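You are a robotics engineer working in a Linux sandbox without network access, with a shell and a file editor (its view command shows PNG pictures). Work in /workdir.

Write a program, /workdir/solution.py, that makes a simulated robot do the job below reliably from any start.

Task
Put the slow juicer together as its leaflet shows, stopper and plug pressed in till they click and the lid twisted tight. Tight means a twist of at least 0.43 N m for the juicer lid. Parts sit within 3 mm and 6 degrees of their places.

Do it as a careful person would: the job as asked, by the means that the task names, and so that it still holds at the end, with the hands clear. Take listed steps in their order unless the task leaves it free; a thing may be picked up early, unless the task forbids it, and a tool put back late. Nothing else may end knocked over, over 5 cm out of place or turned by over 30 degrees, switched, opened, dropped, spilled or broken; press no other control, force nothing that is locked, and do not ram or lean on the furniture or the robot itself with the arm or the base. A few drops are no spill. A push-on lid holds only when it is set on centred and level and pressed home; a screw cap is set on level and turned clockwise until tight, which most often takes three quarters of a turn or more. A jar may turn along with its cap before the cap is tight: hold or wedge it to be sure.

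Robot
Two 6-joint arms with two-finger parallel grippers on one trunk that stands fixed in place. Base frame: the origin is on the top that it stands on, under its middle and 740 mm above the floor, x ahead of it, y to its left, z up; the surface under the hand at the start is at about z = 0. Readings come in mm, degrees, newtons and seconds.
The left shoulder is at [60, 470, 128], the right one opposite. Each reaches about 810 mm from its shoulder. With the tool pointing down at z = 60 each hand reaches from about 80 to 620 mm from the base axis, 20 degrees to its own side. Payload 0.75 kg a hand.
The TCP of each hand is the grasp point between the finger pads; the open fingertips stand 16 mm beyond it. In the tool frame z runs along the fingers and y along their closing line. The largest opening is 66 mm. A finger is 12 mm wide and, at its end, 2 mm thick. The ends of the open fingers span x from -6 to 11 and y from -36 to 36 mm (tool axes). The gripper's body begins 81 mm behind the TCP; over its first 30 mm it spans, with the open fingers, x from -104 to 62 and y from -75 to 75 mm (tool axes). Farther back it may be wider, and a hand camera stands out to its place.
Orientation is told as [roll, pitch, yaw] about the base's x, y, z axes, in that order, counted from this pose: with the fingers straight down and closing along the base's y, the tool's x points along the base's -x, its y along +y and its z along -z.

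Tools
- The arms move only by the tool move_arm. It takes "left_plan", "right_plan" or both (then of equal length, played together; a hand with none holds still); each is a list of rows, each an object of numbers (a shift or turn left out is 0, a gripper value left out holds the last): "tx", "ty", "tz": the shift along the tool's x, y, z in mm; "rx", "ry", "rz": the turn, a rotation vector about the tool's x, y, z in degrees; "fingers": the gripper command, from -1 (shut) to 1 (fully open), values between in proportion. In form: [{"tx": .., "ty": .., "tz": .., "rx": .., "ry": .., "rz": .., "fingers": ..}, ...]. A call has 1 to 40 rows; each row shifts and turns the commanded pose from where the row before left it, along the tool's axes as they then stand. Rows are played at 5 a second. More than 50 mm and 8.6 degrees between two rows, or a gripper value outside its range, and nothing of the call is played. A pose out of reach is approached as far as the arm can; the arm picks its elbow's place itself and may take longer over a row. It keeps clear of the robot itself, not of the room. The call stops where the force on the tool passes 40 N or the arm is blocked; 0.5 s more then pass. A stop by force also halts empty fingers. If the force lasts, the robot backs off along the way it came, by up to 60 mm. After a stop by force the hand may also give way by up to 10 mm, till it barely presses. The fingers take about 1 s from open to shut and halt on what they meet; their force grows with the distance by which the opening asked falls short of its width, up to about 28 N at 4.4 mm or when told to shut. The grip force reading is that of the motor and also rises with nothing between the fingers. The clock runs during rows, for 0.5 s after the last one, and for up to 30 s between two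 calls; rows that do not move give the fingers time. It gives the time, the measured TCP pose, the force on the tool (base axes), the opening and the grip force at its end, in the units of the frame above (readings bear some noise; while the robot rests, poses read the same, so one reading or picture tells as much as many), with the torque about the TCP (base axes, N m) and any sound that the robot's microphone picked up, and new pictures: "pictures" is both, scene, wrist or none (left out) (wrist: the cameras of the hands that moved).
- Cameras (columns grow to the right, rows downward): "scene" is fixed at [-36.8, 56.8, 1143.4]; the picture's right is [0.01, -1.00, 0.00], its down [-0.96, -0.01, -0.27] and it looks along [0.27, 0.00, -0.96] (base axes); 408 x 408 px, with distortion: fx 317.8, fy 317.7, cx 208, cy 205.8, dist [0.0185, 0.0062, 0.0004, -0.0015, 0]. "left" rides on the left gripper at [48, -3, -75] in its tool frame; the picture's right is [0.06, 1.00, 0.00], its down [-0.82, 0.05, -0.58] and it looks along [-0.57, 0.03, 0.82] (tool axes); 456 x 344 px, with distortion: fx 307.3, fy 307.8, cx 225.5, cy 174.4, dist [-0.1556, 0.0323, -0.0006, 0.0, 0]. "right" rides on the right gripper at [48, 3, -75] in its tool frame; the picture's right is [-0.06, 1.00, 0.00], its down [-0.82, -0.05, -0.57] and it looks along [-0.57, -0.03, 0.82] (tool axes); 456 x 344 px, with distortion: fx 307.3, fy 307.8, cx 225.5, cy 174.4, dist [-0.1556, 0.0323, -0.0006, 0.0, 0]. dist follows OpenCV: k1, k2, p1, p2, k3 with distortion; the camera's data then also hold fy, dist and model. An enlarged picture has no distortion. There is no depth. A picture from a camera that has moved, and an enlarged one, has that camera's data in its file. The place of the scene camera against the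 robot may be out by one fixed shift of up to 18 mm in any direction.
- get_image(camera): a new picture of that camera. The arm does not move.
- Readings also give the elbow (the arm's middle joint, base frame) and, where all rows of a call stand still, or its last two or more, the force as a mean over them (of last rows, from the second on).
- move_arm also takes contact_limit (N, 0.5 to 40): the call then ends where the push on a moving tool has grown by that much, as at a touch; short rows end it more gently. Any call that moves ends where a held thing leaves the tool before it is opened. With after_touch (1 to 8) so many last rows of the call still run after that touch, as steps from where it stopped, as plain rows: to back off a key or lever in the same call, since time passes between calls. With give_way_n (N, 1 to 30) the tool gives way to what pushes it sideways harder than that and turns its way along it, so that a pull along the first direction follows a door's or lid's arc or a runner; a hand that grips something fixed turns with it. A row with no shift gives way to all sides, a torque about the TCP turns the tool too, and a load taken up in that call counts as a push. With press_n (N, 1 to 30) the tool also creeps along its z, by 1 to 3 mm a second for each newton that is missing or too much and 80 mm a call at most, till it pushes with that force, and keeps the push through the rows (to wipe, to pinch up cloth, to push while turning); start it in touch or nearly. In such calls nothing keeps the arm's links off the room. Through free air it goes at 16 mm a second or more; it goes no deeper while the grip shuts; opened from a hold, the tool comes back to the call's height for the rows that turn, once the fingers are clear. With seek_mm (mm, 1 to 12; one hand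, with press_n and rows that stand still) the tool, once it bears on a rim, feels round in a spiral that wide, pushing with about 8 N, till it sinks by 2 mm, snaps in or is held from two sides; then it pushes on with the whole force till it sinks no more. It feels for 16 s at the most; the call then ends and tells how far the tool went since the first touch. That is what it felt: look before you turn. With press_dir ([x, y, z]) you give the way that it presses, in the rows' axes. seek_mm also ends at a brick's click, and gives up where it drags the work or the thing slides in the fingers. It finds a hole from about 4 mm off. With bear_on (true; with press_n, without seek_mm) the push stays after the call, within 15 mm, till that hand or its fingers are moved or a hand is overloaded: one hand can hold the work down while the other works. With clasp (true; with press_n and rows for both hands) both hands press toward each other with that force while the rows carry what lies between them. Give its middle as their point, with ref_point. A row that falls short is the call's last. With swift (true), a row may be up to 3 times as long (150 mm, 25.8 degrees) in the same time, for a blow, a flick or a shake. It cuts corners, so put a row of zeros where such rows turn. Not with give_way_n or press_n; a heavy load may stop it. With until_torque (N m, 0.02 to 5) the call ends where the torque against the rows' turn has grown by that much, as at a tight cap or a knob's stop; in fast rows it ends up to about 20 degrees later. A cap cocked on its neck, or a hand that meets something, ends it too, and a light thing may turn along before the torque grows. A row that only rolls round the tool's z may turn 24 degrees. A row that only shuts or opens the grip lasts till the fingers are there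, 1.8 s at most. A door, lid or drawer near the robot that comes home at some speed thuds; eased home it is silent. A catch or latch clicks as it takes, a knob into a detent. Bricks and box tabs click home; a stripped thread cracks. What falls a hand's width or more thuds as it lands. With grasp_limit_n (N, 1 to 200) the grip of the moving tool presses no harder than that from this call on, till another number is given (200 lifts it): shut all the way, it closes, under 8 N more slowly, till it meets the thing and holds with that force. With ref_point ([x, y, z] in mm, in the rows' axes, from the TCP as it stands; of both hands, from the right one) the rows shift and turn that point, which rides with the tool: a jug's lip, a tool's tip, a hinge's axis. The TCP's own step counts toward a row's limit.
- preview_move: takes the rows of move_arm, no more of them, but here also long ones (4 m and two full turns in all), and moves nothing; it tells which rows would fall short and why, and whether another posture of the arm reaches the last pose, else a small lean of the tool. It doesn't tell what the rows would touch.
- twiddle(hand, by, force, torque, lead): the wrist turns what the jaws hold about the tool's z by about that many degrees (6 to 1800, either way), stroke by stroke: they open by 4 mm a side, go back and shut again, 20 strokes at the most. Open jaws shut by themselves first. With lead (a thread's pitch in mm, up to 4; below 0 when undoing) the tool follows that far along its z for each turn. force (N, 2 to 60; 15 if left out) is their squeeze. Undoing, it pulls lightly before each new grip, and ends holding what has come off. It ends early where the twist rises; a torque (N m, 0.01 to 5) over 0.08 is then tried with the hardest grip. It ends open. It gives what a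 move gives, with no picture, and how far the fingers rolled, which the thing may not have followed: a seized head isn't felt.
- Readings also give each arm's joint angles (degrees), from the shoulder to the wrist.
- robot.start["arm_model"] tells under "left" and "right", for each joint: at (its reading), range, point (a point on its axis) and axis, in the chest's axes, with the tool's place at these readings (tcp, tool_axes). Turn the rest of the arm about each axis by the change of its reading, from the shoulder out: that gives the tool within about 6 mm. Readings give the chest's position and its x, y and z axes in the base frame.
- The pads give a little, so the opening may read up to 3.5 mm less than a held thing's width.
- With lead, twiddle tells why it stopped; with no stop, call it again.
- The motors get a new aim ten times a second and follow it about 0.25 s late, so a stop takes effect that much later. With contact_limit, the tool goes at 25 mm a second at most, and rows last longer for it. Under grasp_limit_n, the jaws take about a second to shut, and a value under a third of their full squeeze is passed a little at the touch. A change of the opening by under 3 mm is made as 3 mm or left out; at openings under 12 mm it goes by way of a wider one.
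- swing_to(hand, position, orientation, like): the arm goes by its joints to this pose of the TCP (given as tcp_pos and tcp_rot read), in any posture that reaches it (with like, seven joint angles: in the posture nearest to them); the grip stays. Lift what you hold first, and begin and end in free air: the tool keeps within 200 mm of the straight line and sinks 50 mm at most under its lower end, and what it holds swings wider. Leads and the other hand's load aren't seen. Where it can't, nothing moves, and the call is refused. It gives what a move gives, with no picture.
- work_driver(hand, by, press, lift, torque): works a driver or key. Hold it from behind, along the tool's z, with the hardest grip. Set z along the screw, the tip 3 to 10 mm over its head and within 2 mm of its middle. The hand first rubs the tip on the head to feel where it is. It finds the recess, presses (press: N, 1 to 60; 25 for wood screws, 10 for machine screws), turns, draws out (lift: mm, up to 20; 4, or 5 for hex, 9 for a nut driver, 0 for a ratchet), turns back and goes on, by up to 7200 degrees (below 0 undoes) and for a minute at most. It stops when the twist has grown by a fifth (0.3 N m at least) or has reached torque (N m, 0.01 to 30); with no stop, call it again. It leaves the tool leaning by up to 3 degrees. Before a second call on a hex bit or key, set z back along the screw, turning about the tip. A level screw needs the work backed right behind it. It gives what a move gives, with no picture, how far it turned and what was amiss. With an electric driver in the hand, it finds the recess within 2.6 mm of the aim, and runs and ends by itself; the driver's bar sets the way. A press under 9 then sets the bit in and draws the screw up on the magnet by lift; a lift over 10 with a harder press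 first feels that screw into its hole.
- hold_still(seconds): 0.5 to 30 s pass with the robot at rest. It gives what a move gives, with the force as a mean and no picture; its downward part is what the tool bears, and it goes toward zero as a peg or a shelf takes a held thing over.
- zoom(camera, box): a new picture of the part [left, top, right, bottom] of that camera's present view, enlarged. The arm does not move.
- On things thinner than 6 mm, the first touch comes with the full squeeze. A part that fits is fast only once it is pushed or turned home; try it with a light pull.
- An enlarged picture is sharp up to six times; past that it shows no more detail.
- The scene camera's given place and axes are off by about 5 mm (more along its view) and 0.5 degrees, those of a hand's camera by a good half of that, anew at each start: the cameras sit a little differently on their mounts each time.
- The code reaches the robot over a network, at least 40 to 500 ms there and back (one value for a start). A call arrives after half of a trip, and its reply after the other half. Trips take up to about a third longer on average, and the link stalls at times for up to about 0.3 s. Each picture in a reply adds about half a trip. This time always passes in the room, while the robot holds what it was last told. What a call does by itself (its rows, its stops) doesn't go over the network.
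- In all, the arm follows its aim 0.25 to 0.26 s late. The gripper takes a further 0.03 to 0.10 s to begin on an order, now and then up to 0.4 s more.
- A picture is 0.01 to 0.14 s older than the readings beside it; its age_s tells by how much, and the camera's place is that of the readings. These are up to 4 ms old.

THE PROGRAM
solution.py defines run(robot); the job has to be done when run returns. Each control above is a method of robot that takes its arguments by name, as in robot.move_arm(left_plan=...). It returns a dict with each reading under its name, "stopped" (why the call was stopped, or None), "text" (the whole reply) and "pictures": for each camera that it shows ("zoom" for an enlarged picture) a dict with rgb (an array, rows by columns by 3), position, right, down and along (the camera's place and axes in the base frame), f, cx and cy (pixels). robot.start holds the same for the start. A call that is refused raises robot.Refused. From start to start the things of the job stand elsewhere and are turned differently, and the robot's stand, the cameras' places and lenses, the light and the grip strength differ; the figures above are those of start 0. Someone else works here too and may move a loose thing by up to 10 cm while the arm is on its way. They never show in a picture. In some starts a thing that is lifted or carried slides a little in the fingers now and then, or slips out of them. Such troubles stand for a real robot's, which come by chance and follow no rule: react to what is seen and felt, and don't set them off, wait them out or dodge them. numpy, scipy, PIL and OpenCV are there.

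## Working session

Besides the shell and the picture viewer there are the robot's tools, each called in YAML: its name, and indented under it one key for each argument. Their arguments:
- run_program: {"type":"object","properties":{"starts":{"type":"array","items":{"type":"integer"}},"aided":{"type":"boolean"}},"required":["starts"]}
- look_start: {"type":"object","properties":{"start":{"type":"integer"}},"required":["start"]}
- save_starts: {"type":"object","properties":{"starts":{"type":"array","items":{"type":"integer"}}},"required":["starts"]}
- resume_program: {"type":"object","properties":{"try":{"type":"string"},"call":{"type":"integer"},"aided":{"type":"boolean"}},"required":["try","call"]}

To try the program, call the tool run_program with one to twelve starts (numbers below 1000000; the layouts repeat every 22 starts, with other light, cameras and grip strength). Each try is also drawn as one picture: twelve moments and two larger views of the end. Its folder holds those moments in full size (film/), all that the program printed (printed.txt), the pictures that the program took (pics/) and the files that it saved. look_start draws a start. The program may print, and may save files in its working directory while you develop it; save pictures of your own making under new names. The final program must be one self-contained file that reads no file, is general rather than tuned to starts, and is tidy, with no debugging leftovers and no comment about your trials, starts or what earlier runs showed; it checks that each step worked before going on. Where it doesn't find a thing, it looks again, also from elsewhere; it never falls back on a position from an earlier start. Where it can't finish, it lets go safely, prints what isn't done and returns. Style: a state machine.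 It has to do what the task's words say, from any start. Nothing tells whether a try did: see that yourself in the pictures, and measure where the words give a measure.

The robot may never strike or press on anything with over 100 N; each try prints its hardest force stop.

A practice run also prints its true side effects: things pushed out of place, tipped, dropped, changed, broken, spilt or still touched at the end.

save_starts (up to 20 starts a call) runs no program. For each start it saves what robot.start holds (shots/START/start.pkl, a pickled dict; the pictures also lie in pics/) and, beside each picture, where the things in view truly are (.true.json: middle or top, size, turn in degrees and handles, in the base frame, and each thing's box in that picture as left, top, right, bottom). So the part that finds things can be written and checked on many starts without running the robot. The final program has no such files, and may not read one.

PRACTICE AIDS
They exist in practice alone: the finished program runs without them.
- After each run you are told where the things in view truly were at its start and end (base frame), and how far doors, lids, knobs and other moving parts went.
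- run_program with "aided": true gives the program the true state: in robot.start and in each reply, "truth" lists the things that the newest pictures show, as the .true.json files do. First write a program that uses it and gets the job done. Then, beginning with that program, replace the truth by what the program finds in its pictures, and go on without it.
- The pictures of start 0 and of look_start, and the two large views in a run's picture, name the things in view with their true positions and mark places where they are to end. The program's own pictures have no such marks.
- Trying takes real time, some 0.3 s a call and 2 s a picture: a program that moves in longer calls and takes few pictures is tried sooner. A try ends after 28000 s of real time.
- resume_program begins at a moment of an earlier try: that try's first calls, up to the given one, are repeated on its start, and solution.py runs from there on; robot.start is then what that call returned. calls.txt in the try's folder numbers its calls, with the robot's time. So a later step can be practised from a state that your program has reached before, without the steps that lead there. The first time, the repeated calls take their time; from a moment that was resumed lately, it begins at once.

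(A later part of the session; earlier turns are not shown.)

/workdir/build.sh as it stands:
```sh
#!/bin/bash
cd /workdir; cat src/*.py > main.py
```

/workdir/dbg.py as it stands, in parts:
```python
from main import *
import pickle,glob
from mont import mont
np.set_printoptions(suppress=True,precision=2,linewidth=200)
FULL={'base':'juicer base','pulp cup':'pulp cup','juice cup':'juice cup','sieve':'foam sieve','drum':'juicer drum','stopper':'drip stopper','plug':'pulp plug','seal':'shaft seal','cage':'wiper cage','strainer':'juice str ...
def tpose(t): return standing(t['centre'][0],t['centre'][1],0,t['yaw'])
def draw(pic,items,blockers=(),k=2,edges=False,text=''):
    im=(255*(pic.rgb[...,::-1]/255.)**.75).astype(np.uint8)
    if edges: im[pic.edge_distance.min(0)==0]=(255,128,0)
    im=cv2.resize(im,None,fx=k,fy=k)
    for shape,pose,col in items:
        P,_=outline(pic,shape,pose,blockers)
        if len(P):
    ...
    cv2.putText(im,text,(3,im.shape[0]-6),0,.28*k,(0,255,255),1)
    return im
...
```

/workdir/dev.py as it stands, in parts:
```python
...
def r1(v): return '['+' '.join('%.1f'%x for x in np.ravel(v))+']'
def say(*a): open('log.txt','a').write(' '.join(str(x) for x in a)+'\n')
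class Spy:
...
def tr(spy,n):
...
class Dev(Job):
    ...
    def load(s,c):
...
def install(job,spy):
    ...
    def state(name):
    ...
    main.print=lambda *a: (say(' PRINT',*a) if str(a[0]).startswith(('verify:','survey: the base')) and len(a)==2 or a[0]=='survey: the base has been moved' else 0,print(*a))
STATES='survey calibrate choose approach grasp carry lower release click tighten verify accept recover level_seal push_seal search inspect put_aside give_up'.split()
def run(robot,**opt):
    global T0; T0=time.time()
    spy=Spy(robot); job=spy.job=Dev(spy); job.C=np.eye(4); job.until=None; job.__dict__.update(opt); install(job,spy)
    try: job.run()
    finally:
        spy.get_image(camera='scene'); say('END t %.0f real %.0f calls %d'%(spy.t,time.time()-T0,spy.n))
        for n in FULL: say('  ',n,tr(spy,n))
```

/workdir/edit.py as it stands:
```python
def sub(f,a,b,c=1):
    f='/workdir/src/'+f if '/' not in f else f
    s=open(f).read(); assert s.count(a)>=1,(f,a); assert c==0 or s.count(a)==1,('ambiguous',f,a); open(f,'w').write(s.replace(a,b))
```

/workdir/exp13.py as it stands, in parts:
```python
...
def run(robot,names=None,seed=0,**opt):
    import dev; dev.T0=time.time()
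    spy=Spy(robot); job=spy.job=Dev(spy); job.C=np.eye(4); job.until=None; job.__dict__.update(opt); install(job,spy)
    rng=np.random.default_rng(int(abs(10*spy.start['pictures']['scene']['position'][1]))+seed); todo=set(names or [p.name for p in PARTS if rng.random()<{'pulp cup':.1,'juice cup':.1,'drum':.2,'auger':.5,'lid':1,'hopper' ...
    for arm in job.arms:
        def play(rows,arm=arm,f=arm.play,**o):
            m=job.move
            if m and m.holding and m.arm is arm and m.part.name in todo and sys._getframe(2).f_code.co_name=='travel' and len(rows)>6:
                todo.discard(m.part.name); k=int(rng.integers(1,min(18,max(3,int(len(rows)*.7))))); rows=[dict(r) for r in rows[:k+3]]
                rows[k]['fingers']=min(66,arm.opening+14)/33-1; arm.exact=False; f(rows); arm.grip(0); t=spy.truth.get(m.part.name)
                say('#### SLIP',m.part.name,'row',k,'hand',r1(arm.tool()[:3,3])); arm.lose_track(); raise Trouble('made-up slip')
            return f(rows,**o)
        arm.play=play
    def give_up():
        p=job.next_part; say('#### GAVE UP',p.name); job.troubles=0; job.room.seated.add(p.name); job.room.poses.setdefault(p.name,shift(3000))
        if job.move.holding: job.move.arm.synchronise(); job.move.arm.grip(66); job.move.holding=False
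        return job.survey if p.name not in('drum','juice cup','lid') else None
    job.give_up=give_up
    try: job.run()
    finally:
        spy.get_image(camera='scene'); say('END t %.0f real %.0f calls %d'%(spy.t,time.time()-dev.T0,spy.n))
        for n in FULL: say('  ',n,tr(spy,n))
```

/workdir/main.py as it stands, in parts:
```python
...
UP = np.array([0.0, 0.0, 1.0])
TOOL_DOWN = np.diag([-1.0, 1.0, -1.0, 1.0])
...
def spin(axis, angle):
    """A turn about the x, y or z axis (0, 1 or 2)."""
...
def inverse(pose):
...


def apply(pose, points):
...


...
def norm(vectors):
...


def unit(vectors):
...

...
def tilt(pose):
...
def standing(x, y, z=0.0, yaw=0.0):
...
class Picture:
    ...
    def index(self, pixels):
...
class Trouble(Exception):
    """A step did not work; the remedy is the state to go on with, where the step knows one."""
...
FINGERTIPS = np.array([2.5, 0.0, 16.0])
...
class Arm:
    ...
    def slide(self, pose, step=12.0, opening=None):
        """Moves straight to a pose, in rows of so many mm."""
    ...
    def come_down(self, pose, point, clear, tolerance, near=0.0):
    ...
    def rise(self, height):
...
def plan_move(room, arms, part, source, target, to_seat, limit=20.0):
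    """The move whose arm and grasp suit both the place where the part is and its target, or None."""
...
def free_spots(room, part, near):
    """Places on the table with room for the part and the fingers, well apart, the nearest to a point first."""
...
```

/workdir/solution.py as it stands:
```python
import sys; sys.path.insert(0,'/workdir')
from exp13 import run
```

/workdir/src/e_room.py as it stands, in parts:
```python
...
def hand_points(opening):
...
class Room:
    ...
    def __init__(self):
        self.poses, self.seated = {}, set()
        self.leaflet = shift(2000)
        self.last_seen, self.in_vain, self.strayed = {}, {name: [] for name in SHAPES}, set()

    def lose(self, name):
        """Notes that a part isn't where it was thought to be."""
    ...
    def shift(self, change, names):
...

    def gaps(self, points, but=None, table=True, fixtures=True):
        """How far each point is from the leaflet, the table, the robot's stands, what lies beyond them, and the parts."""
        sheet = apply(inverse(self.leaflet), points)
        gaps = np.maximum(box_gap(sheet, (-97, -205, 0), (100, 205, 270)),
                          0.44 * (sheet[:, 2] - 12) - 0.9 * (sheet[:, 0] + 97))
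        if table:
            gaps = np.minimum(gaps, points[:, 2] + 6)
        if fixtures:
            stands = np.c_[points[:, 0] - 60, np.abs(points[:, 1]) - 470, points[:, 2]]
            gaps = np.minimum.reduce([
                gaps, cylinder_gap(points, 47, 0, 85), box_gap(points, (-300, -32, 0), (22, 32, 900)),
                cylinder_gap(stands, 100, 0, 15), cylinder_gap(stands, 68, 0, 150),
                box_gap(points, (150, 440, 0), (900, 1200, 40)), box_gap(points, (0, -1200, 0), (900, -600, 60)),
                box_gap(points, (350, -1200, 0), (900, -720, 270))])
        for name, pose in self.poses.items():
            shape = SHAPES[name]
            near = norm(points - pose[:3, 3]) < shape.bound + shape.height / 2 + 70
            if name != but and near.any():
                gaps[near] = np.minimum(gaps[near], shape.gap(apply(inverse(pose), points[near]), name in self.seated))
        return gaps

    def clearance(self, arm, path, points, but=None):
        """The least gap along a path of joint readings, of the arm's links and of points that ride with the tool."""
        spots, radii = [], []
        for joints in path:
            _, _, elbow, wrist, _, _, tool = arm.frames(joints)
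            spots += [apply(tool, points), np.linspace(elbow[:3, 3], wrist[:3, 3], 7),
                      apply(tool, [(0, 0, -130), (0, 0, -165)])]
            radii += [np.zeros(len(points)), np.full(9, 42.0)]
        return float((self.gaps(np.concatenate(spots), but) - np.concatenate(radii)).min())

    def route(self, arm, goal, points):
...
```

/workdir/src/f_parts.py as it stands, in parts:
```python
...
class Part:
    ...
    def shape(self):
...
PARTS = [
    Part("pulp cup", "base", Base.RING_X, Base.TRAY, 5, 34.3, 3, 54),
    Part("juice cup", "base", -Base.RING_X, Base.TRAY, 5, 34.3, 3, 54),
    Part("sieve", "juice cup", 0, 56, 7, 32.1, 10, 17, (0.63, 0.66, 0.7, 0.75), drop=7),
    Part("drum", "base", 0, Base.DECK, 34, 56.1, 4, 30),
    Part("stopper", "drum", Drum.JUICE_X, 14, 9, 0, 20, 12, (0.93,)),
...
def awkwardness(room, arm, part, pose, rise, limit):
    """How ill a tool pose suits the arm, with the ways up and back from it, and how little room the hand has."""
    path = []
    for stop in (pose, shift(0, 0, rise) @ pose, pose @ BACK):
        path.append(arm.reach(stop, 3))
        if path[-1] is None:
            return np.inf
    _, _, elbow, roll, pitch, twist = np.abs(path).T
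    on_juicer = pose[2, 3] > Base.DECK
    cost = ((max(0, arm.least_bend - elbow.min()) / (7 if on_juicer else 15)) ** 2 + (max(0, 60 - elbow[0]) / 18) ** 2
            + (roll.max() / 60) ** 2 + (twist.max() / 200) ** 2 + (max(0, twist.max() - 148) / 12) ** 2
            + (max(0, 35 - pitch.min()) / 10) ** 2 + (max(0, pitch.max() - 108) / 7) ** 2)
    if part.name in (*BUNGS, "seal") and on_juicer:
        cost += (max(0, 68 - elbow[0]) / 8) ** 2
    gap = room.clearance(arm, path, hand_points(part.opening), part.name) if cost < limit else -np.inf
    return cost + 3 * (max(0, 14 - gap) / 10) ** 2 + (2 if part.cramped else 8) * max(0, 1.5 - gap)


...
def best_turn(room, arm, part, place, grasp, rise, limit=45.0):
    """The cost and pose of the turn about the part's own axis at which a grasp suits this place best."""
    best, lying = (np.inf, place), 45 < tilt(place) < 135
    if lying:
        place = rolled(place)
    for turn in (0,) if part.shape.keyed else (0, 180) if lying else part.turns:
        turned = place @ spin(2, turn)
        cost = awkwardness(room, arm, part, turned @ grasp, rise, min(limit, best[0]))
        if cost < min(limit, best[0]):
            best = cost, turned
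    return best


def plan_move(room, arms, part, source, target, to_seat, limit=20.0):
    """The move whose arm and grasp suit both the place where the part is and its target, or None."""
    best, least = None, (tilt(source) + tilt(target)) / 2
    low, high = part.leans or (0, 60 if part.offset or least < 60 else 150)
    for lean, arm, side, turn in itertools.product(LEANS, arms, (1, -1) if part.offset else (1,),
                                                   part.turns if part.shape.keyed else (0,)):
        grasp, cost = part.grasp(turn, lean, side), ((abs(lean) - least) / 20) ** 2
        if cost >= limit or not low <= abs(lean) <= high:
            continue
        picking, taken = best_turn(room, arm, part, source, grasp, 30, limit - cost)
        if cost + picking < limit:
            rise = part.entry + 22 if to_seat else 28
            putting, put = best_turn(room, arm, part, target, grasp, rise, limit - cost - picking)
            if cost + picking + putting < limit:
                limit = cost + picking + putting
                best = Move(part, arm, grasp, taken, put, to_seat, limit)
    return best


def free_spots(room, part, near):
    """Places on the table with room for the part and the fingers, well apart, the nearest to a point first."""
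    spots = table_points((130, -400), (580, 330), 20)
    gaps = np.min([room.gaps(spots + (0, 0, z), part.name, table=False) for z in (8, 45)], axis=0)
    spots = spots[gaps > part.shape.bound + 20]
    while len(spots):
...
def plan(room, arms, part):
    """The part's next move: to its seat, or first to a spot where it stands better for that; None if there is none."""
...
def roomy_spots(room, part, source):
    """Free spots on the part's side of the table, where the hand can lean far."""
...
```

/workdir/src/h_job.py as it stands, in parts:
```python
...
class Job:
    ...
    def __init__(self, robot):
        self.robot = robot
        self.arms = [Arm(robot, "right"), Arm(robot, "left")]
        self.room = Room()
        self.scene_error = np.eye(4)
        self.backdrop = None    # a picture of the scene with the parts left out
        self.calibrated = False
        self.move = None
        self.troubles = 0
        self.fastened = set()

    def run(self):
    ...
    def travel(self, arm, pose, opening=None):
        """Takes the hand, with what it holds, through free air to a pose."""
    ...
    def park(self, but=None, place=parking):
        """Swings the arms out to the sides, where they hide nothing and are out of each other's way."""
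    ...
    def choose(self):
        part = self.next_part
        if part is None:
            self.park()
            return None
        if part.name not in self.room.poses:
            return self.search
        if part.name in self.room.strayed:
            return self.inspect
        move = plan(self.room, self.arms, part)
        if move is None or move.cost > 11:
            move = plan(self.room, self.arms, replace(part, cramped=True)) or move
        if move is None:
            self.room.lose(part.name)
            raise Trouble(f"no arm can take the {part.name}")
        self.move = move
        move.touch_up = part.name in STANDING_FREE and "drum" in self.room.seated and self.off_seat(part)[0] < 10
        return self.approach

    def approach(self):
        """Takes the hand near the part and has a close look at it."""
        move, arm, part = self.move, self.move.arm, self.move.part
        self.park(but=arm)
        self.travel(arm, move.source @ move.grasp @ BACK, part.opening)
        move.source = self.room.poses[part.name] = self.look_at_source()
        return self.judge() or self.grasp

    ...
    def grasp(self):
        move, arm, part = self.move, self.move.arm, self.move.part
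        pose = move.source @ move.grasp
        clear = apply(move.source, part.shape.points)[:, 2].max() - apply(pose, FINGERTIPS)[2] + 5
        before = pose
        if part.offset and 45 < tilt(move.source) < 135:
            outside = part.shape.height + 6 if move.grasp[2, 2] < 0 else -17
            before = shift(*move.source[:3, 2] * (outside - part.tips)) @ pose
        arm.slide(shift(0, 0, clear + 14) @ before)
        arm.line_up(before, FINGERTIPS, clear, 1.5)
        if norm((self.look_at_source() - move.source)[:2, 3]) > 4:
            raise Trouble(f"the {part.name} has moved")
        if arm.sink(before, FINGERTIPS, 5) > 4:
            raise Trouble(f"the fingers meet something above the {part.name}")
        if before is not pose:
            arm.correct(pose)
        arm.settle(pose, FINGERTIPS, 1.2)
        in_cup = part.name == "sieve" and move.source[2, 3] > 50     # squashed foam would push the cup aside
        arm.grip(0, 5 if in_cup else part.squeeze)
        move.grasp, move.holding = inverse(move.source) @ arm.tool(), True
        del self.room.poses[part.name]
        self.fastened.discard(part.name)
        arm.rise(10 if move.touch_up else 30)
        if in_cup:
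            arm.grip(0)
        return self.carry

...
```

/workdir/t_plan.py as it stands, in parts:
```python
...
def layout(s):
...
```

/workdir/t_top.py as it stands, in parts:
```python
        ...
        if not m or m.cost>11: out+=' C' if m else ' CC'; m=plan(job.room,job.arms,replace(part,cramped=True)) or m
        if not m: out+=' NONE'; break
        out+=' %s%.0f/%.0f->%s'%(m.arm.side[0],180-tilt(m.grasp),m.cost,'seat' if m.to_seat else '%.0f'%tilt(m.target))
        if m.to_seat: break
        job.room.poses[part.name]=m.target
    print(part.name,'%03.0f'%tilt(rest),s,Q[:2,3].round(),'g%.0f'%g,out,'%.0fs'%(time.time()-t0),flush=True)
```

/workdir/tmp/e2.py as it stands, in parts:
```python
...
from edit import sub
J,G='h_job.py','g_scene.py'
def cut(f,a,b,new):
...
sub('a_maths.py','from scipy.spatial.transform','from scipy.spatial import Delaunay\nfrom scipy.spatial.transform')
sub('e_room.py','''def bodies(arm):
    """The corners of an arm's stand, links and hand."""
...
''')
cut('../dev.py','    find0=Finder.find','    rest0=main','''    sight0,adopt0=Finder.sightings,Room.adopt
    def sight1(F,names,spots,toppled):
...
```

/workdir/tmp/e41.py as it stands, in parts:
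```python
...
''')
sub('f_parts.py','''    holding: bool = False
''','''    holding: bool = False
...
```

```bash
cd /workdir && grep -n -A22 "inspect stopper 3 0.42" runs/052_start40/log.txt | cut -c1-200; ls runs/052_start40/d*stopper* | tail -22 | tr '\n' ' '
```

```text
95:  inspect stopper 3 0.42 ('[422.5 6.5] z22.3', 89) T[422.0 6.0] z11 tilt 90 yaw 6 9s
96-== stopper left lean 40 cost 14.9 RELAY [490.0 0.0]  call 306 t 759 real 899
97-    [310] MOVED juice cup [370.0 52.0 48.0] [375.0 55.0 49.0] 4
98-    [310] MOVED sieve [371.0 53.0 80.0] [379.0 57.0 82.0] 5
99-  look stopper  sup 0.73 seen 0.76 col 0.42 [0.4 -2.9 -1.6] at [422.9 3.6] z20.7 tilt 90.5 T[422.0 6.0] z11 tilt 90 yaw 6
100-    [312] MOVED juice cup [375.0 55.0 49.0] [379.0 46.0 53.0] 13
101-    [312] MOVED sieve [379.0 57.0 82.0] [389.0 41.0 86.0] 11
102-    [312] None stopped in row 5 (left hand): the force on the tool passed its limit at 45 N (the readings are from after the stop); the commanded pose is now the measured one
103- TROUBLE grasp the left arm stopped in row 5 (left hand): the force on the tool passed its limit at 45 N (the readings are from after the stop); the commanded pose is now the measured one
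104- > recover call 312 t 813 real 940
105-    [315] MOVED juice cup [379.0 46.0 53.0] [371.0 51.0 47.0] 0
106-    [315] MOVED sieve [389.0 41.0 86.0] [371.0 51.0 80.0] 0
107- > survey call 315 t 818 real 952
108-== stopper left lean 40 cost 11.6 RELAY [490.0 0.0]  call 323 t 826 real 1048
109-    [324] MOVED sieve [371.0 51.0 80.0] [373.0 51.0 80.0] 0
110-    [325] MOVED juice cup [371.0 51.0 47.0] [376.0 53.0 49.0] 4
111-    [325] MOVED sieve [373.0 51.0 80.0] [380.0 54.0 82.0] 5
112-  look stopper  sup 0.69 seen 0.58 col 0.39 [-0.1 1.3 0.6] at [422.7 4.9] z21.3 tilt 90.2 T[422.0 6.0] z11 tilt 90 yaw 6
113-    [327] MOVED juice cup [376.0 53.0 49.0] [381.0 47.0 54.0] 15
114-    [327] MOVED sieve [380.0 54.0 82.0] [393.0 40.0 86.0] 15
115-    [327] MOVED drum [366.0 -77.0 131.0] [366.0 -79.0 130.0] 0
116-    [327] None stopped in row 5 (left hand): the force on the tool passed its limit at 42 N (the readings are from after the stop); the commanded pose is now the measured one
117- TROUBLE grasp the left arm stopped in row 5 (left hand): the force on the tool passed its limit at 42 N (the readings are from after the stop); the commanded pose is now the measured one
runs/052_start40/d023_stopper_look.jpg runs/052_start40/d024_stopper_look.jpg runs/052_start40/d025_stopper_hold.jpg runs/052_start40/d027_stopper_inspect.jpg runs/052_start40/d028_stopper_inspect.jpg runs/052_start40/d029_stopper_inspect.jpg runs/052_start40/d040_stopper_inspect.jpg runs/052_start40/d054_stopper_inspect.jpg runs/052_start40/d055_stopper_inspect.jpg runs/052_start40/d056_stopper_inspect.jpg runs/052_start40/d057_stopper_look.jpg runs/052_start40/d059_stopper_look.jpg runs/052_start40/d061_stopper_look.jpg runs/052_start40/d063_stopper_look.jpg runs/052_start40/d065_stopper_look.jpg runs/052_start40/d067_stopper_look.jpg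 runs/052_start40/d069_stopper_look.jpg runs/052_start40/d071_stopper_look.jpg runs/052_start40/d073_stopper_look.jpg 
```

```bash
cd /workdir && cat > tmp/e1.py <<'EOF'
import sys; sys.path.insert(0,'/workdir')
from edit import sub
sub('e_room.py','''    def gaps(self, points, but=None, table=True, fixtures=True):
        """How far each point is from the leaflet, the table, the robot's stands, what lies beyond them, and the parts."""
''','''    def gaps(self, points, but=None, table=True, fixtures=True, tips=None):
        """How far each point is from the leaflet, the table, the robot's stands, what lies beyond them, and the parts.

        A seated part counts as hollow; where the fingertips' places are given, only if they are over it.
        """
''')
sub('e_room.py','''                gaps[near] = np.minimum(gaps[near], shape.gap(apply(inverse(pose), points[near]), name in self.seated))
''','''                entered = tips is None or (norm((tips - pose[:3, 3])[:, :2]) < shape.radius + 8).any()
                own = shape.gap(apply(inverse(pose), points[near]), entered and name in self.seated)
                gaps[near] = np.minimum(gaps[near], own)
''')
sub('e_room.py','''        spots, radii = [], []
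''','''        spots, radii, tips = [], [], []
''')
sub('e_room.py','''        return float((self.gaps(np.concatenate(spots), but) - np.concatenate(radii)).min())
''','''            tips.append(apply(tool, FINGERTIPS))
        return float((self.gaps(np.concatenate(spots), but, tips=np.array(tips)) - np.concatenate(radii)).min())
''')
sub('e_room.py','''        self.leaflet = shift(2000)
''','''        self.leaflet = shift(2000)
        self.tried = []     # the tool's poses at which the part that is due has been reached for
''')
sub('f_parts.py','''    gap = room.clearance(arm, path, hand_points(part.opening), part.name) if cost < limit else -np.inf
''','''    cost += 8 * sum((np.abs(pose - tried) * (60, 60, 60, 1)).max() < 20 for tried in room.tried)
    gap = room.clearance(arm, path, hand_points(part.opening), part.name) if cost < limit else -np.inf
''')
sub('f_parts.py','''    return best


# ---------------------------------------------------------------- calibration''','''    return best


def plan_shove(room, arms, part):
    """The arm, its first pose and the way of a push with shut fingers that gets a part toward more room, or None."""
    source, best, limit = room.poses[part.name], None, 24.0
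    points = apply(source, part.shape.points[::3])
    bottom, height = points[:, 2].min(), np.ptp(points[:, 2])
    middle = np.r_[points[:, :2].mean(0), bottom + min(25, height / 3)]
    goal = next(roomy_spots(room, part, source), source)[:2, 3] - middle[:2]
    fingers = replace(part, width=0, spare=0)
    for ahead in (spin(2, heading)[:3, 0] for heading in range(0, 360, 20)):
        free = [room.gaps(points + length * ahead + 4 * UP, part.name, False).min() > -1 for length in (20, 40, 60, 80)]
        way = 20 * (free + [False]).index(False) * ahead
        start = middle + ahead * (((points - middle) @ ahead).min() - 16)
        for arm, lean, turn in itertools.product(arms * free[0], (0, 20, -20, 40, -40), range(0, 360, 30)):
            pose = standing(*start, turn) @ spin(1, lean) @ TOOL_DOWN @ shift(*-FINGERTIPS)
            cost = (lean / 20) ** 2 + (80 + norm(goal - way[:2]) - norm(goal)) / 10
            cost += awkwardness(room, arm, replace(fingers, name=""), pose, height + 10, limit - cost)
            if cost < limit:
                cost += awkwardness(room, arm, fingers, shift(*way + 10 * ahead) @ pose, 20, limit - cost)
            if cost < limit:
                best, limit = (arm, pose, way), cost
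    return best


# ---------------------------------------------------------------- calibration''')
sub('h_job.py','''        if move is None:
            self.room.lose(part.name)
            raise Trouble(f"no arm can take the {part.name}")
        self.move = move
''','''        if move is None:
            return self.shove
        self.move = move
''')
sub('h_job.py','''    def approach(self):
        """Takes the hand near the part and has a close look at it."""
        move, arm, part = self.move, self.move.arm, self.move.part
''','''    def shove(self):
        """A part that no arm can take is looked for anew; if it really rests so, it is pushed toward more room."""
        room, part = self.room, self.next_part
        push = self.troubles > 1 and plan_shove(room, self.arms, part)
        if not push:
            room.lose(part.name)
            raise Trouble(f"no arm can take the {part.name}")
        arm, pose, way = push
        room.tried.append(pose)
        clear = apply(room.poses[part.name], part.shape.points)[:, 2].max() - apply(pose, FINGERTIPS)[2] + 5
        self.park(but=arm)
        self.travel(arm, shift(0, 0, clear + 20) @ pose, 0)
        room.strayed.add(part.name)
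        if arm.come_down(pose, FINGERTIPS, clear, 1.5) > 5:
            raise Trouble(f"the fingers meet something beside the {part.name}")
        for length in np.arange(10, norm(way) + 11, 10):
            arm.slide(shift(*length * unit(way)) @ pose, 4)
        room.shift(shift(*way), [part.name])
        room.last_seen[part.name] = room.poses[part.name][:3, 3]
        arm.slide(shift(*way) @ pose, 5)
        arm.slide(shift(*way + clear * UP) @ pose)
        raise Trouble(f"the {part.name} had to be pushed toward more room", self.inspect)

    def approach(self):
        """Takes the hand near the part and has a close look at it."""
        move, arm, part = self.move, self.move.arm, self.move.part
        self.room.tried.append(move.source @ move.grasp)
''')
sub('h_job.py','''        self.troubles = 0
        return self.choose
''','''        room.tried, self.troubles = [], 0
        return self.choose
''')
sub('h_job.py','''        del self.room.poses[part.name]
        self.fastened.discard''','''        del self.room.poses[part.name], self.room.tried[-1]
        self.fastened.discard''')
sub('./dev.py',"put_aside give_up'","put_aside give_up shove'")
sub('./t_top.py',"if not m: out+=' NONE'; break","""if not m:
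            t1=time.time(); p=plan_shove(job.room,job.arms,part); out+=' SHOVE(%.0fs)'%(time.time()-t1)
            if not p: out+=' NONE'; break
            out+=str(p[2][:2].round()); job.room.shift(shift(*p[2]),[part.name]); continue""")
EOF
python tmp/e1.py && ./build.sh && python lint.py | tail -3; cat > tmp/t_sh.py <<'EOF'
import sys; sys.path.insert(0,'/workdir')
from t_plan import *
for run,name in [a.split(':') for a in sys.argv[1:]]:
    f=sorted(glob.glob(f'runs/{run}/d*_{name}_inspect.jpg'))[-1]; d=pickle.load(open(f.rsplit('/',1)[0]+'/p'+f.split('/d')[-1][:3]+'.pkl','rb'))
    job=layout(int(run.split('start')[1])%22); room=job.room; room.poses=dict(d['poses']); room.seated=set(d['seated']); part=next(p for p in PARTS if p.name==d['name']); room.poses[part.name]=d['pose']
    out='%s %s %s tilt %.0f:'%(run,name,d['pose'][:3,3].round(),tilt(d['pose']))
    for _ in range(4):
        t0=time.time(); m=plan(room,job.arms,part)
        if not m or m.cost>11: m=plan(room,job.arms,replace(part,cramped=True)) or m
        if m: out+=' plan %s%.0f c%.0f (%.0fs)'%(m.arm.side[0],180-tilt(m.grasp),m.cost,time.time()-t0); break
        t1=time.time(); p=plan_shove(room,job.arms,part); out+=' none(%.0fs) shove(%.0fs)'%(t1-t0,time.time()-t1)
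        if not p: out+=' NONE'; break
        out+=' %s lean %.0f %s'%(p[0].side,180-tilt(p[1]),p[2][:2].round()); room.shift(shift(*p[2]),[part.name])
    print(out,flush=True)
EOF
(python tmp/t_sh.py 052_start39:juicecup 049_start68:plug > tmp/o1.txt 2>&1 & python tmp/t_sh.py 052_start40:stopper 049_start53:auger > tmp/o2.txt 2>&1; wait); cat tmp/o1.txt tmp/o2.txt
```

```text
unused globals set()
unused attrs {'remedy'}
long []
Traceback (most recent call last):
  File "/workdir/tmp/t_sh.py", line 11, in <module>
    t1=time.time(); p=plan_shove(room,job.arms,part); out+=' none(%.0fs) shove(%.0fs)'%(t1-t0,time.time()-t1)
                      ~~~~~~~~~~^^^^^^^^^^^^^^^^^^^^
  File "/workdir/main.py", line 1195, in plan_shove
    for arm, lean, turn in itertools.product(arms * free[0], (0, 20, -20, 40, -40), range(0, 360, 30)):
                                             ~~~~~^~~~~~~~~
TypeError: can't multiply sequence by non-int of type 'numpy.bool'
Traceback (most recent call last):
  File "/workdir/tmp/t_sh.py", line 11, in <module>
    t1=time.time(); p=plan_shove(room,job.arms,part); out+=' none(%.0fs) shove(%.0fs)'%(t1-t0,time.time()-t1)
                      ~~~~~~~~~~^^^^^^^^^^^^^^^^^^^^
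  File "/workdir/main.py", line 1195, in plan_shove
    for arm, lean, turn in itertools.product(arms * free[0], (0, 20, -20, 40, -40), range(0, 360, 30)):
                                             ~~~~~^~~~~~~~~
TypeError: can't multiply sequence by non-int of type 'numpy.bool'
```

```bash
cd /workdir && cat > tmp/e1.py <<'EOF'
import sys; sys.path.insert(0,'/workdir')
from edit import sub
sub('f_parts.py','''itertools.product(arms * free[0], (0, 20, -20, 40, -40), range(0, 360, 30)):''','''itertools.product(arms if free[0] else (), (0, 20, -20, 40, -40), range(0, 360, 30)):''')
EOF
python tmp/e1.py && ./build.sh && python lint.py | tail -1; (python tmp/t_sh.py 052_start39:juicecup 049_start68:plug > tmp/o1.txt 2>&1 & python tmp/t_sh.py 052_start40:stopper 049_start53:auger > tmp/o2.txt 2>&1; wait); cat tmp/o1.txt tmp/o2.txt
```

```text
long []
052_start39 juicecup [ 243. -382.   32.] tilt 87: none(26s) shove(0s) right lean 20 [80.  0.] plan r60 c2 (0s)
049_start68 plug [52. -1. 13.] tilt 90: plan r64 c8 (20s)
052_start40 stopper [422.  -8.  22.] tilt 89: none(66s) shove(1s) NONE
049_start53 auger [ 554. -138.   18.] tilt 77: none(31s) shove(1s) right lean 20 [19.  7.] none(31s) shove(0s) NONE
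```

```bash
cd /workdir && cat > tmp/e1.py <<'EOF'
import sys,re; sys.path.insert(0,'/workdir')
from edit import sub
s=open('src/f_parts.py').read(); a=s.index('def plan_shove'); b=s.index('# ---------------------------------------------------------------- calibration')
s=s[:a]+'''def plan_shove(room, arms, part):
    """A push with shut fingers toward more room: the arm, its first and last pose and the part's way; or None."""
    source, best, limit = room.poses[part.name], None, 28.0
    points = apply(source, part.shape.points[::3])
    middle, height = points.mean(0), np.ptp(points[:, 2])
    middle[2] = points[:, 2].min() + min(25, height / 3)
    goal = (next(roomy_spots(room, part, source), source)[:3, 3] - middle) * (1, 1, 0)
    fingers = replace(part, width=0, spare=0)
    for ahead in (spin(2, heading)[:3, 0] for heading in range(0, 360, 20)):
        gaps = [room.gaps(points + length * ahead + 4 * UP, part.name, False).min() for length in range(0, 81, 20)]
        way = 20 * ahead * len(list(itertools.takewhile(lambda gap: gap > min(0, gaps[0]) - 2, gaps[1:])))
        behind = middle + ahead * ((points - middle) @ ahead).min()
        for arm, lean, turn, spare in itertools.product(arms if way.any() else (), (0, 20, -20, 40, -40),
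                                                        range(0, 360, 20), (16, 40)):
            last = standing(*behind + way - 6 * ahead, turn) @ spin(1, lean) @ TOOL_DOWN @ shift(*-FINGERTIPS)
            first = shift(*(6 - spare) * ahead - way) @ last
            cost = (lean / 20) ** 2 + (80 + norm(goal - way) - norm(goal)) / 10
            for pose, hand in ((first, replace(fingers, name="")), (last, fingers)):
                cost += awkwardness(room, arm, hand, pose, height + 10, limit - cost) if cost < limit else 0
            if cost < limit:
                best, limit = (arm, first, last, way), cost
    return best


'''+s[b:]
open('src/f_parts.py','w').write(s)
sub('h_job.py','''        arm, pose, way = push
        room.tried.append(pose)
        clear = apply(room.poses[part.name], part.shape.points)[:, 2].max() - apply(pose, FINGERTIPS)[2] + 5
        self.park(but=arm)
        self.travel(arm, shift(0, 0, clear + 20) @ pose, 0)
        room.strayed.add(part.name)
        if arm.come_down(pose, FINGERTIPS, clear, 1.5) > 5:
            raise Trouble(f"the fingers meet something beside the {part.name}")
        for length in np.arange(10, norm(way) + 11, 10):
            arm.slide(shift(*length * unit(way)) @ pose, 4)
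        room.shift(shift(*way), [part.name])
        room.last_seen[part.name] = room.poses[part.name][:3, 3]
        arm.slide(shift(*way) @ pose, 5)
        arm.slide(shift(*way + clear * UP) @ pose)
''','''        arm, first, last, way = push
        room.tried.append(first)
        room.strayed.add(part.name)
        clear = apply(room.poses[part.name], part.shape.points)[:, 2].max() - apply(first, FINGERTIPS)[2] + 5
        self.park(but=arm)
        self.travel(arm, shift(0, 0, clear + 20) @ first, 0)
        if arm.come_down(first, FINGERTIPS, clear, 1.5) > 5:
            raise Trouble(f"the fingers meet something beside the {part.name}")
        arm.slide(last, 4)
        room.shift(shift(*way), [part.name])
        room.last_seen[part.name] = room.poses[part.name][:3, 3]
        arm.slide(shift(*clear * UP - 20 * unit(way)) @ last, 8)
''')
sub('./t_top.py',"str(p[2][:2].round()); job.room.shift(shift(*p[2])","str(p[3][:2].round()); job.room.shift(shift(*p[3])")
sub('./tmp/t_sh.py',"p[2][:2].round()); room.shift(shift(*p[2])","p[3][:2].round()); room.shift(shift(*p[3])")
EOF
python tmp/e1.py && ./build.sh && python lint.py | tail -1; (python tmp/t_sh.py 052_start39:juicecup  052_start40:stopper > tmp/o1.txt 2>&1 & python tmp/t_sh.py 049_start53:auger > tmp/o2.txt 2>&1; wait); cat tmp/o1.txt tmp/o2.txt
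```

```text
long []
052_start39 juicecup [ 243. -382.   32.] tilt 87: none(29s) shove(1s) right lean 20 [ 75. -27.] plan r60 c1 (0s)
052_start40 stopper [422.  -8.  22.] tilt 89: none(70s) shove(4s) NONE
049_start53 auger [ 554. -138.   18.] tilt 77: none(32s) shove(3s) right lean 20 [15. 13.] none(30s) shove(1s) right lean 20 [ 7. 39.] plan l30 c9 (28s)
```

```bash
cd /workdir && cat > exp18.py <<'EOF'
# lays parts down toppled, then lets the state machine stand them up (practice only)
from dev import *
class J(Dev):
    current=PARTS[0]
    next_part=property(lambda s:s.current)
def drive(job,state,stop):
    while state and not stop(state) and job.troubles<8:
        try: state=state()
        except (Trouble,job.robot.Refused) as t:
            print(state.__name__,t); job.troubles+=1; state=getattr(t,'remedy',None) or job.recover
    return state
def run(robot):
    import dev; dev.T0=time.time()
    spy=Spy(robot); job=spy.job=J(spy); job.C=np.eye(4); job.until=None; install(job,spy); room=job.room
    drive(job,job.survey,lambda s:s.__name__=='choose')
    k=int(round(room.poses['pusher'][0,3]/10)); B=room.poses['base'][:2,3]
    case=min([((156,-89),0),((359,101),1),((172,87),2),((150,-67),3),((104,69),4)],key=lambda c:norm(room.poses['pusher'][:2,3]-c[0]))[1]
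    todo=[[('lid',126,0),('juice cup',87,1)],[('lid',160,0),('plug',90,1)],[('lid',126,0),('auger',77,1)],[('lid',165,0),('pulp cup',87,1)],[('lid',126,0),('stopper',90,1)]][case]
    plan0=main.plan; forced=[0]
    def plan1(room,arms,part):
        if forced[0]: return None
        return plan0(room,arms,part)
    main.plan=plan1; shove0=main.plan_shove
    def shove1(*a):
        p=shove0(*a); forced[0]=0; say('  push',p and (p[0].side,round(180-tilt(p[1])),r1(p[1][:3,3]),r1(p[3]))); return p
    main.plan_shove=shove1
    try:
        for name,angle,force in todo:
            part=job.current=next(p for p in PARTS if p.name==name); job.troubles=0; room.tried=[]; best=None
            rest=spin(1,angle); rest=shift(*apply(rest,(0,0,part.shape.height/2))*(-1,-1,0))@shift(0,0,6-apply(rest,part.shape.points)[:,2].min())@rest
            hold=replace(part,leans=(0,90)) if name=='lid' else part
            for spot in itertools.islice(free_spots(room,part,room.poses[name][:3,3]),3):
                for yaw in range(0,360,30):
                    best=plan_move(room,job.arms,hold,room.poses[name],spot@spin(2,yaw)@rest,False,best.cost if best else 40) or best
            say('#### SLIP',name,'row 0 hand [0 0 %d]'%angle,best and best.cost)
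            if not best: continue
            job.move=best; drive(job,job.approach,lambda s:s.__name__=='choose')
            job.move.arm.rise(40); room.poses.pop(name,None); job.troubles=2; forced[0]=force
            drive(job,job.survey,lambda s:s.__name__=='grasp' and job.move.to_seat)
            say('#### DONE',job.troubles,tr(spy,name))
    finally:
        spy.get_image(camera='scene'); say('END t %.0f real %.0f calls %d'%(spy.t,time.time()-dev.T0,spy.n))
EOF
printf "import sys; sys.path.insert(0,'/workdir')\nfrom exp18 import run\n" > solution.py; python -c "import exp18"
```

```text
(no output)
```

run_program:
  starts: [34,35,36,38,46]
  aided: true

```text
start 34: the program ran to its end; ended at 1136 s after 516 calls; force stops 0; side effects: none; picture: runs/053_start34/film.png
truly, at the start (base frame, mm): juicer base middle [320.0, -70.0, 69.0], turned -90.0 degrees; juice cup middle [233.0, -386.0, 35.0], turned 55.0 degrees; pulp cup middle [322.0, -517.0, 35.0], turned 81.0 degrees; foam sieve middle [45.0, -112.0, 12.0], turned 102.0 degrees; juicer drum middle [473.0, 205.0, 25.0], turned -90.0 degrees; shaft seal middle [444.0, -184.0, 5.0], turned 56.0 degrees; wiper cage middle [368.0, -343.0, 28.0], turned -97.0 degrees; juice strainer middle [490.0, -484.0, 33.0], turned 24.0 degrees; juicer auger middle [521.0, -374.0, 35.0], turned -159.0 degrees; feed hopper middle [470.0, -51.0, 18.0], turned 88.0 degrees; food pusher middle [156.0, -89.0, 40.0], turned -126.0 degrees; drip stopper middle [205.0, 49.0, 11.0], turned 150.0 degrees; pulp plug middle [433.0, -239.0, 11.0], turned 171.0 degrees; juicer lid middle [249.0, 260.0, 46.0], turned 108.0 degrees; puzzle slider middle [325.0, 480.0, 14.0], turned -90.0 degrees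; puzzle wheel middle [445.0, 535.0, 11.0], turned -90.0 degrees
truly, at the end (base frame, mm): juicer base middle [320.0, -70.0, 69.0], turned -90.0 degrees; juice cup middle [306.0, -383.0, 35.0], turned 47.0 degrees; pulp cup middle [322.0, -517.0, 35.0], turned 81.0 degrees; foam sieve middle [45.0, -112.0, 12.0], turned 102.0 degrees; juicer drum middle [473.0, 205.0, 25.0], turned -90.0 degrees; shaft seal middle [444.0, -184.0, 5.0], turned 56.0 degrees; wiper cage middle [377.0, -339.0, 28.0], turned -94.0 degrees; juice strainer middle [490.0, -484.0, 33.0], turned 24.0 degrees; juicer auger middle [521.0, -374.0, 35.0], turned -159.0 degrees; feed hopper middle [470.0, -51.0, 18.0], turned 88.0 degrees; food pusher middle [156.0, -89.0, 40.0], turned -126.0 degrees; drip stopper middle [205.0, 49.0, 11.0], turned 150.0 degrees; pulp plug middle [433.0, -239.0, 11.0], turned 171.0 degrees; juicer lid middle [382.0, 298.0, 45.0], turned -160.0 degrees; puzzle board middle [310.0, 810.0, 33.0], turned -90.0 degrees; feeder cover middle [150.0, -715.0, 15.0], turned -90.0 degrees
approach the lid is not where it was
approach the lid is not where it was
grasp the lid is not where it was
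grasp the lid is not where it was
approach the lid is not where it was
approach the lid is not where it was
grasp the fingers meet something above the juice cup
shove the juice cup had to be pushed toward more room

start 35: the program ran to its end; ended at 352 s after 133 calls; force stops 0; side effects: none; picture: runs/053_start35/film.png
truly, at the start (base frame, mm): juicer base middle [336.0, -128.0, 69.0], turned -88.0 degrees; juice cup middle [598.0, -482.0, 35.0], turned 141.0 degrees; pulp cup middle [279.0, -393.0, 35.0], turned 25.0 degrees; foam sieve middle [107.0, -249.0, 12.0], turned -128.0 degrees; juicer drum middle [560.0, 248.0, 25.0], turned 7.0 degrees; shaft seal middle [526.0, -128.0, 5.0], turned -98.0 degrees; wiper cage middle [436.0, -390.0, 28.0], turned -89.0 degrees; juice strainer middle [562.0, -372.0, 33.0], turned -91.0 degrees; juicer auger middle [489.0, -501.0, 35.0], turned 134.0 degrees; feed hopper middle [492.0, -47.0, 18.0], turned 87.0 degrees; food pusher middle [359.0, 101.0, 40.0], turned 81.0 degrees; drip stopper middle [206.0, 7.0, 11.0], turned -29.0 degrees; pulp plug middle [162.0, -49.0, 11.0], turned 4.0 degrees; juicer lid middle [328.0, 279.0, 46.0], turned -129.0 degrees; puzzle slider middle [375.0, 430.0, 14.0], turned -90.0 degrees; puzzle slider middle [375.0, 515.0, 14.0], turned -90.0 degrees
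truly, at the end (base frame, mm): juicer base middle [336.0, -128.0, 69.0], turned -88.0 degrees; juice cup middle [598.0, -482.0, 35.0], turned 141.0 degrees; pulp cup middle [279.0, -393.0, 35.0], turned 25.0 degrees; foam sieve middle [107.0, -249.0, 12.0], turned -128.0 degrees; juicer drum middle [560.0, 248.0, 25.0], turned 7.0 degrees; shaft seal middle [526.0, -128.0, 5.0], turned -98.0 degrees; wiper cage middle [436.0, -390.0, 28.0], turned -89.0 degrees; juice strainer middle [562.0, -372.0, 33.0], turned -91.0 degrees; juicer auger middle [489.0, -501.0, 35.0], turned 134.0 degrees; feed hopper middle [492.0, -47.0, 18.0], turned 87.0 degrees; food pusher middle [359.0, 101.0, 40.0], turned 81.0 degrees; drip stopper middle [206.0, 7.0, 11.0], turned -29.0 degrees; pulp plug middle [429.0, 104.0, 11.0], turned -4.0 degrees; juicer lid middle [328.0, 279.0, 46.0], turned -129.0 degrees; juicer leaflet middle [680.0, -102.0, 133.0], turned -90.0 degrees; feeder cover middle [200.0, -765.0, 15.0], turned -90.0 degrees
shove the plug had to be pushed toward more room

start 36: the program ran to its end; ended at 1161 s after 550 calls; force stops 1, the hardest at 44 N; side effects: sj lid is still touched; picture: runs/053_start36/film.png
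truly, at the start (base frame, mm): juicer base middle [362.0, -109.0, 69.0], turned -97.0 degrees; juice cup middle [306.0, -394.0, 35.0], turned 152.0 degrees; pulp cup middle [359.0, -547.0, 35.0], turned 76.0 degrees; foam sieve middle [188.0, -52.0, 12.0], turned 26.0 degrees; juicer drum middle [536.0, 281.0, 25.0], turned -94.0 degrees; shaft seal middle [109.0, -216.0, 5.0], turned 86.0 degrees; wiper cage middle [445.0, -386.0, 28.0], turned -177.0 degrees; juice strainer middle [615.0, -488.0, 33.0], turned 86.0 degrees; juicer auger middle [519.0, -539.0, 35.0], turned 171.0 degrees; feed hopper middle [525.0, -250.0, 18.0], turned -90.0 degrees; food pusher middle [172.0, 87.0, 40.0], turned -130.0 degrees; drip stopper middle [237.0, -184.0, 11.0], turned -169.0 degrees; pulp plug middle [184.0, -143.0, 11.0], turned -140.0 degrees; juicer lid middle [290.0, 252.0, 46.0], turned -168.0 degrees; puzzle slider middle [375.0, 430.0, 14.0], turned -90.0 degrees; puzzle slider middle [375.0, 515.0, 14.0], turned -90.0 degrees
truly, at the end (base frame, mm): juicer base middle [362.0, -109.0, 69.0], turned -97.0 degrees; juice cup middle [306.0, -394.0, 35.0], turned 152.0 degrees; pulp cup middle [359.0, -547.0, 35.0], turned 76.0 degrees; foam sieve middle [188.0, -52.0, 12.0], turned 26.0 degrees; juicer drum middle [536.0, 281.0, 25.0], turned -94.0 degrees; shaft seal middle [109.0, -216.0, 5.0], turned 86.0 degrees; wiper cage middle [445.0, -386.0, 28.0], turned -177.0 degrees; juice strainer middle [615.0, -488.0, 33.0], turned 86.0 degrees; juicer auger middle [192.0, -261.0, 35.0], turned 131.0 degrees; feed hopper middle [525.0, -250.0, 18.0], turned -90.0 degrees; food pusher middle [172.0, 87.0, 40.0], turned -130.0 degrees; drip stopper middle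 [237.0, -184.0, 11.0], turned -169.0 degrees; pulp plug middle [184.0, -143.0, 11.0], turned -140.0 degrees; juicer lid middle [138.0, 304.0, 45.0], turned -83.0 degrees; puzzle board middle [360.0, 760.0, 33.0], turned -90.0 degrees; hiding cup middle [515.0, 790.0, 21.0], turned -90.0 degrees
approach the lid is not where it was
grasp the lid has moved
approach the lid is not where it was
approach the lid is not where it was
approach the lid is not where it was
approach the left arm stopped in row 31 (left hand): the force on the tool passed its limit at 44 N (the readings are from after the stop); the commanded pose is now the measured one
shove the auger had to be pushed toward more room

start 38: the program ran to its end; ended at 394 s after 148 calls; force stops 0; side effects: none; picture: runs/053_start38/film.png
truly, at the start (base frame, mm): juicer base middle [303.0, -57.0, 69.0], turned -94.0 degrees; juice cup middle [257.0, -313.0, 35.0], turned -141.0 degrees; pulp cup middle [213.0, -456.0, 35.0], turned 145.0 degrees; foam sieve middle [45.0, -108.0, 12.0], turned -175.0 degrees; juicer drum middle [475.0, 190.0, 25.0], turned -90.0 degrees; shaft seal middle [172.0, -301.0, 5.0], turned 3.0 degrees; wiper cage middle [393.0, -332.0, 28.0], turned -99.0 degrees; juice strainer middle [527.0, -398.0, 33.0], turned -4.0 degrees; juicer auger middle [362.0, -474.0, 35.0], turned -131.0 degrees; feed hopper middle [461.0, -209.0, 18.0], turned -89.0 degrees; food pusher middle [150.0, -67.0, 40.0], turned -143.0 degrees; drip stopper middle [148.0, -143.0, 11.0], turned 27.0 degrees; pulp plug middle [477.0, -73.0, 11.0], turned 105.0 degrees; juicer lid middle [263.0, 256.0, 46.0], turned 134.0 degrees; juicer leaflet middle [634.0, -70.0,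 133.0], turned -90.0 degrees
truly, at the end (base frame, mm): juicer base middle [303.0, -57.0, 69.0], turned -94.0 degrees; juice cup middle [257.0, -313.0, 35.0], turned -141.0 degrees; pulp cup middle [164.0, 113.0, 35.0], turned -115.0 degrees; foam sieve middle [45.0, -108.0, 12.0], turned -175.0 degrees; juicer drum middle [475.0, 190.0, 25.0], turned -90.0 degrees; wiper cage middle [393.0, -332.0, 28.0], turned -99.0 degrees; juice strainer middle [527.0, -398.0, 33.0], turned -4.0 degrees; juicer auger middle [362.0, -474.0, 35.0], turned -131.0 degrees; feed hopper middle [461.0, -209.0, 18.0], turned -89.0 degrees; food pusher middle [150.0, -67.0, 40.0], turned -143.0 degrees; drip stopper middle [148.0, -143.0, 11.0], turned 27.0 degrees; pulp plug middle [477.0, -73.0, 11.0], turned 105.0 degrees; juicer lid middle [317.0, 317.0, 46.0], turned 133.0 degrees; puzzle board middle [310.0, 810.0, 33.0], turned -90.0 degrees; locking bone middle [235.0, 565.0, 11.0], turned -90.0 degrees; wheel knob middle [465.0, 660.0, 11.0], turned -90.0 degrees
shove the pulp cup had to be pushed toward more room

start 46: the program ran to its end; ended at 1071 s after 363 calls; force stops 0; side effects: none; picture: runs/053_start46/film.png
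truly, at the start (base frame, mm): juicer base middle [370.0, -70.0, 69.0], turned -90.0 degrees; juice cup middle [185.0, -383.0, 35.0], turned 1.0 degrees; pulp cup middle [291.0, -330.0, 35.0], turned 14.0 degrees; foam sieve middle [221.0, -174.0, 12.0], turned -157.0 degrees; juicer drum middle [525.0, 190.0, 25.0], turned -90.0 degrees; shaft seal middle [518.0, -45.0, 5.0], turned -54.0 degrees; wiper cage middle [457.0, -325.0, 28.0], turned -94.0 degrees; juice strainer middle [636.0, -415.0, 33.0], turned 118.0 degrees; juicer auger middle [493.0, -447.0, 35.0], turned -176.0 degrees; feed hopper middle [525.0, -200.0, 18.0], turned -90.0 degrees; food pusher middle [104.0, 69.0, 40.0], turned -53.0 degrees; drip stopper middle [498.0, -106.0, 11.0], turned 148.0 degrees; pulp plug middle [237.0, -11.0, 11.0], turned -87.0 degrees; juicer lid middle [346.0, 214.0, 46.0], turned 169.0 degrees; feeder cover middle [200.0, -715.0, 15.0], turned -90.0 degrees; juicer leaflet middle [684.0, -70.0, 133.0], turned -90.0 degrees
truly, at the end (base frame, mm): juicer base middle [370.0, -70.0, 69.0], turned -90.0 degrees; juice cup middle [185.0, -383.0, 35.0], turned 1.0 degrees; pulp cup middle [291.0, -330.0, 35.0], turned 14.0 degrees; foam sieve middle [221.0, -174.0, 12.0], turned -157.0 degrees; juicer drum middle [525.0, 190.0, 25.0], turned -90.0 degrees; shaft seal middle [518.0, -45.0, 5.0], turned -54.0 degrees; wiper cage middle [457.0, -325.0, 28.0], turned -94.0 degrees; juice strainer middle [636.0, -415.0, 33.0], turned 118.0 degrees; juicer auger middle [493.0, -447.0, 35.0], turned -176.0 degrees; feed hopper middle [525.0, -200.0, 18.0], turned -90.0 degrees; food pusher middle [104.0, 69.0, 40.0], turned -53.0 degrees; drip stopper middle [498.0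, -106.0, 11.0], turned 148.0 degrees; pulp plug middle [237.0, -11.0, 11.0], turned -87.0 degrees; juicer lid middle [397.0, 183.0, 44.0], turned 79.0 degrees
approach the lid is not where it was
approach the lid is not where it was
inspect the lid is not where it seemed to be
inspect the lid is not where it seemed to be
inspect the lid is not where it seemed to be
inspect the lid is not where it seemed to be
```

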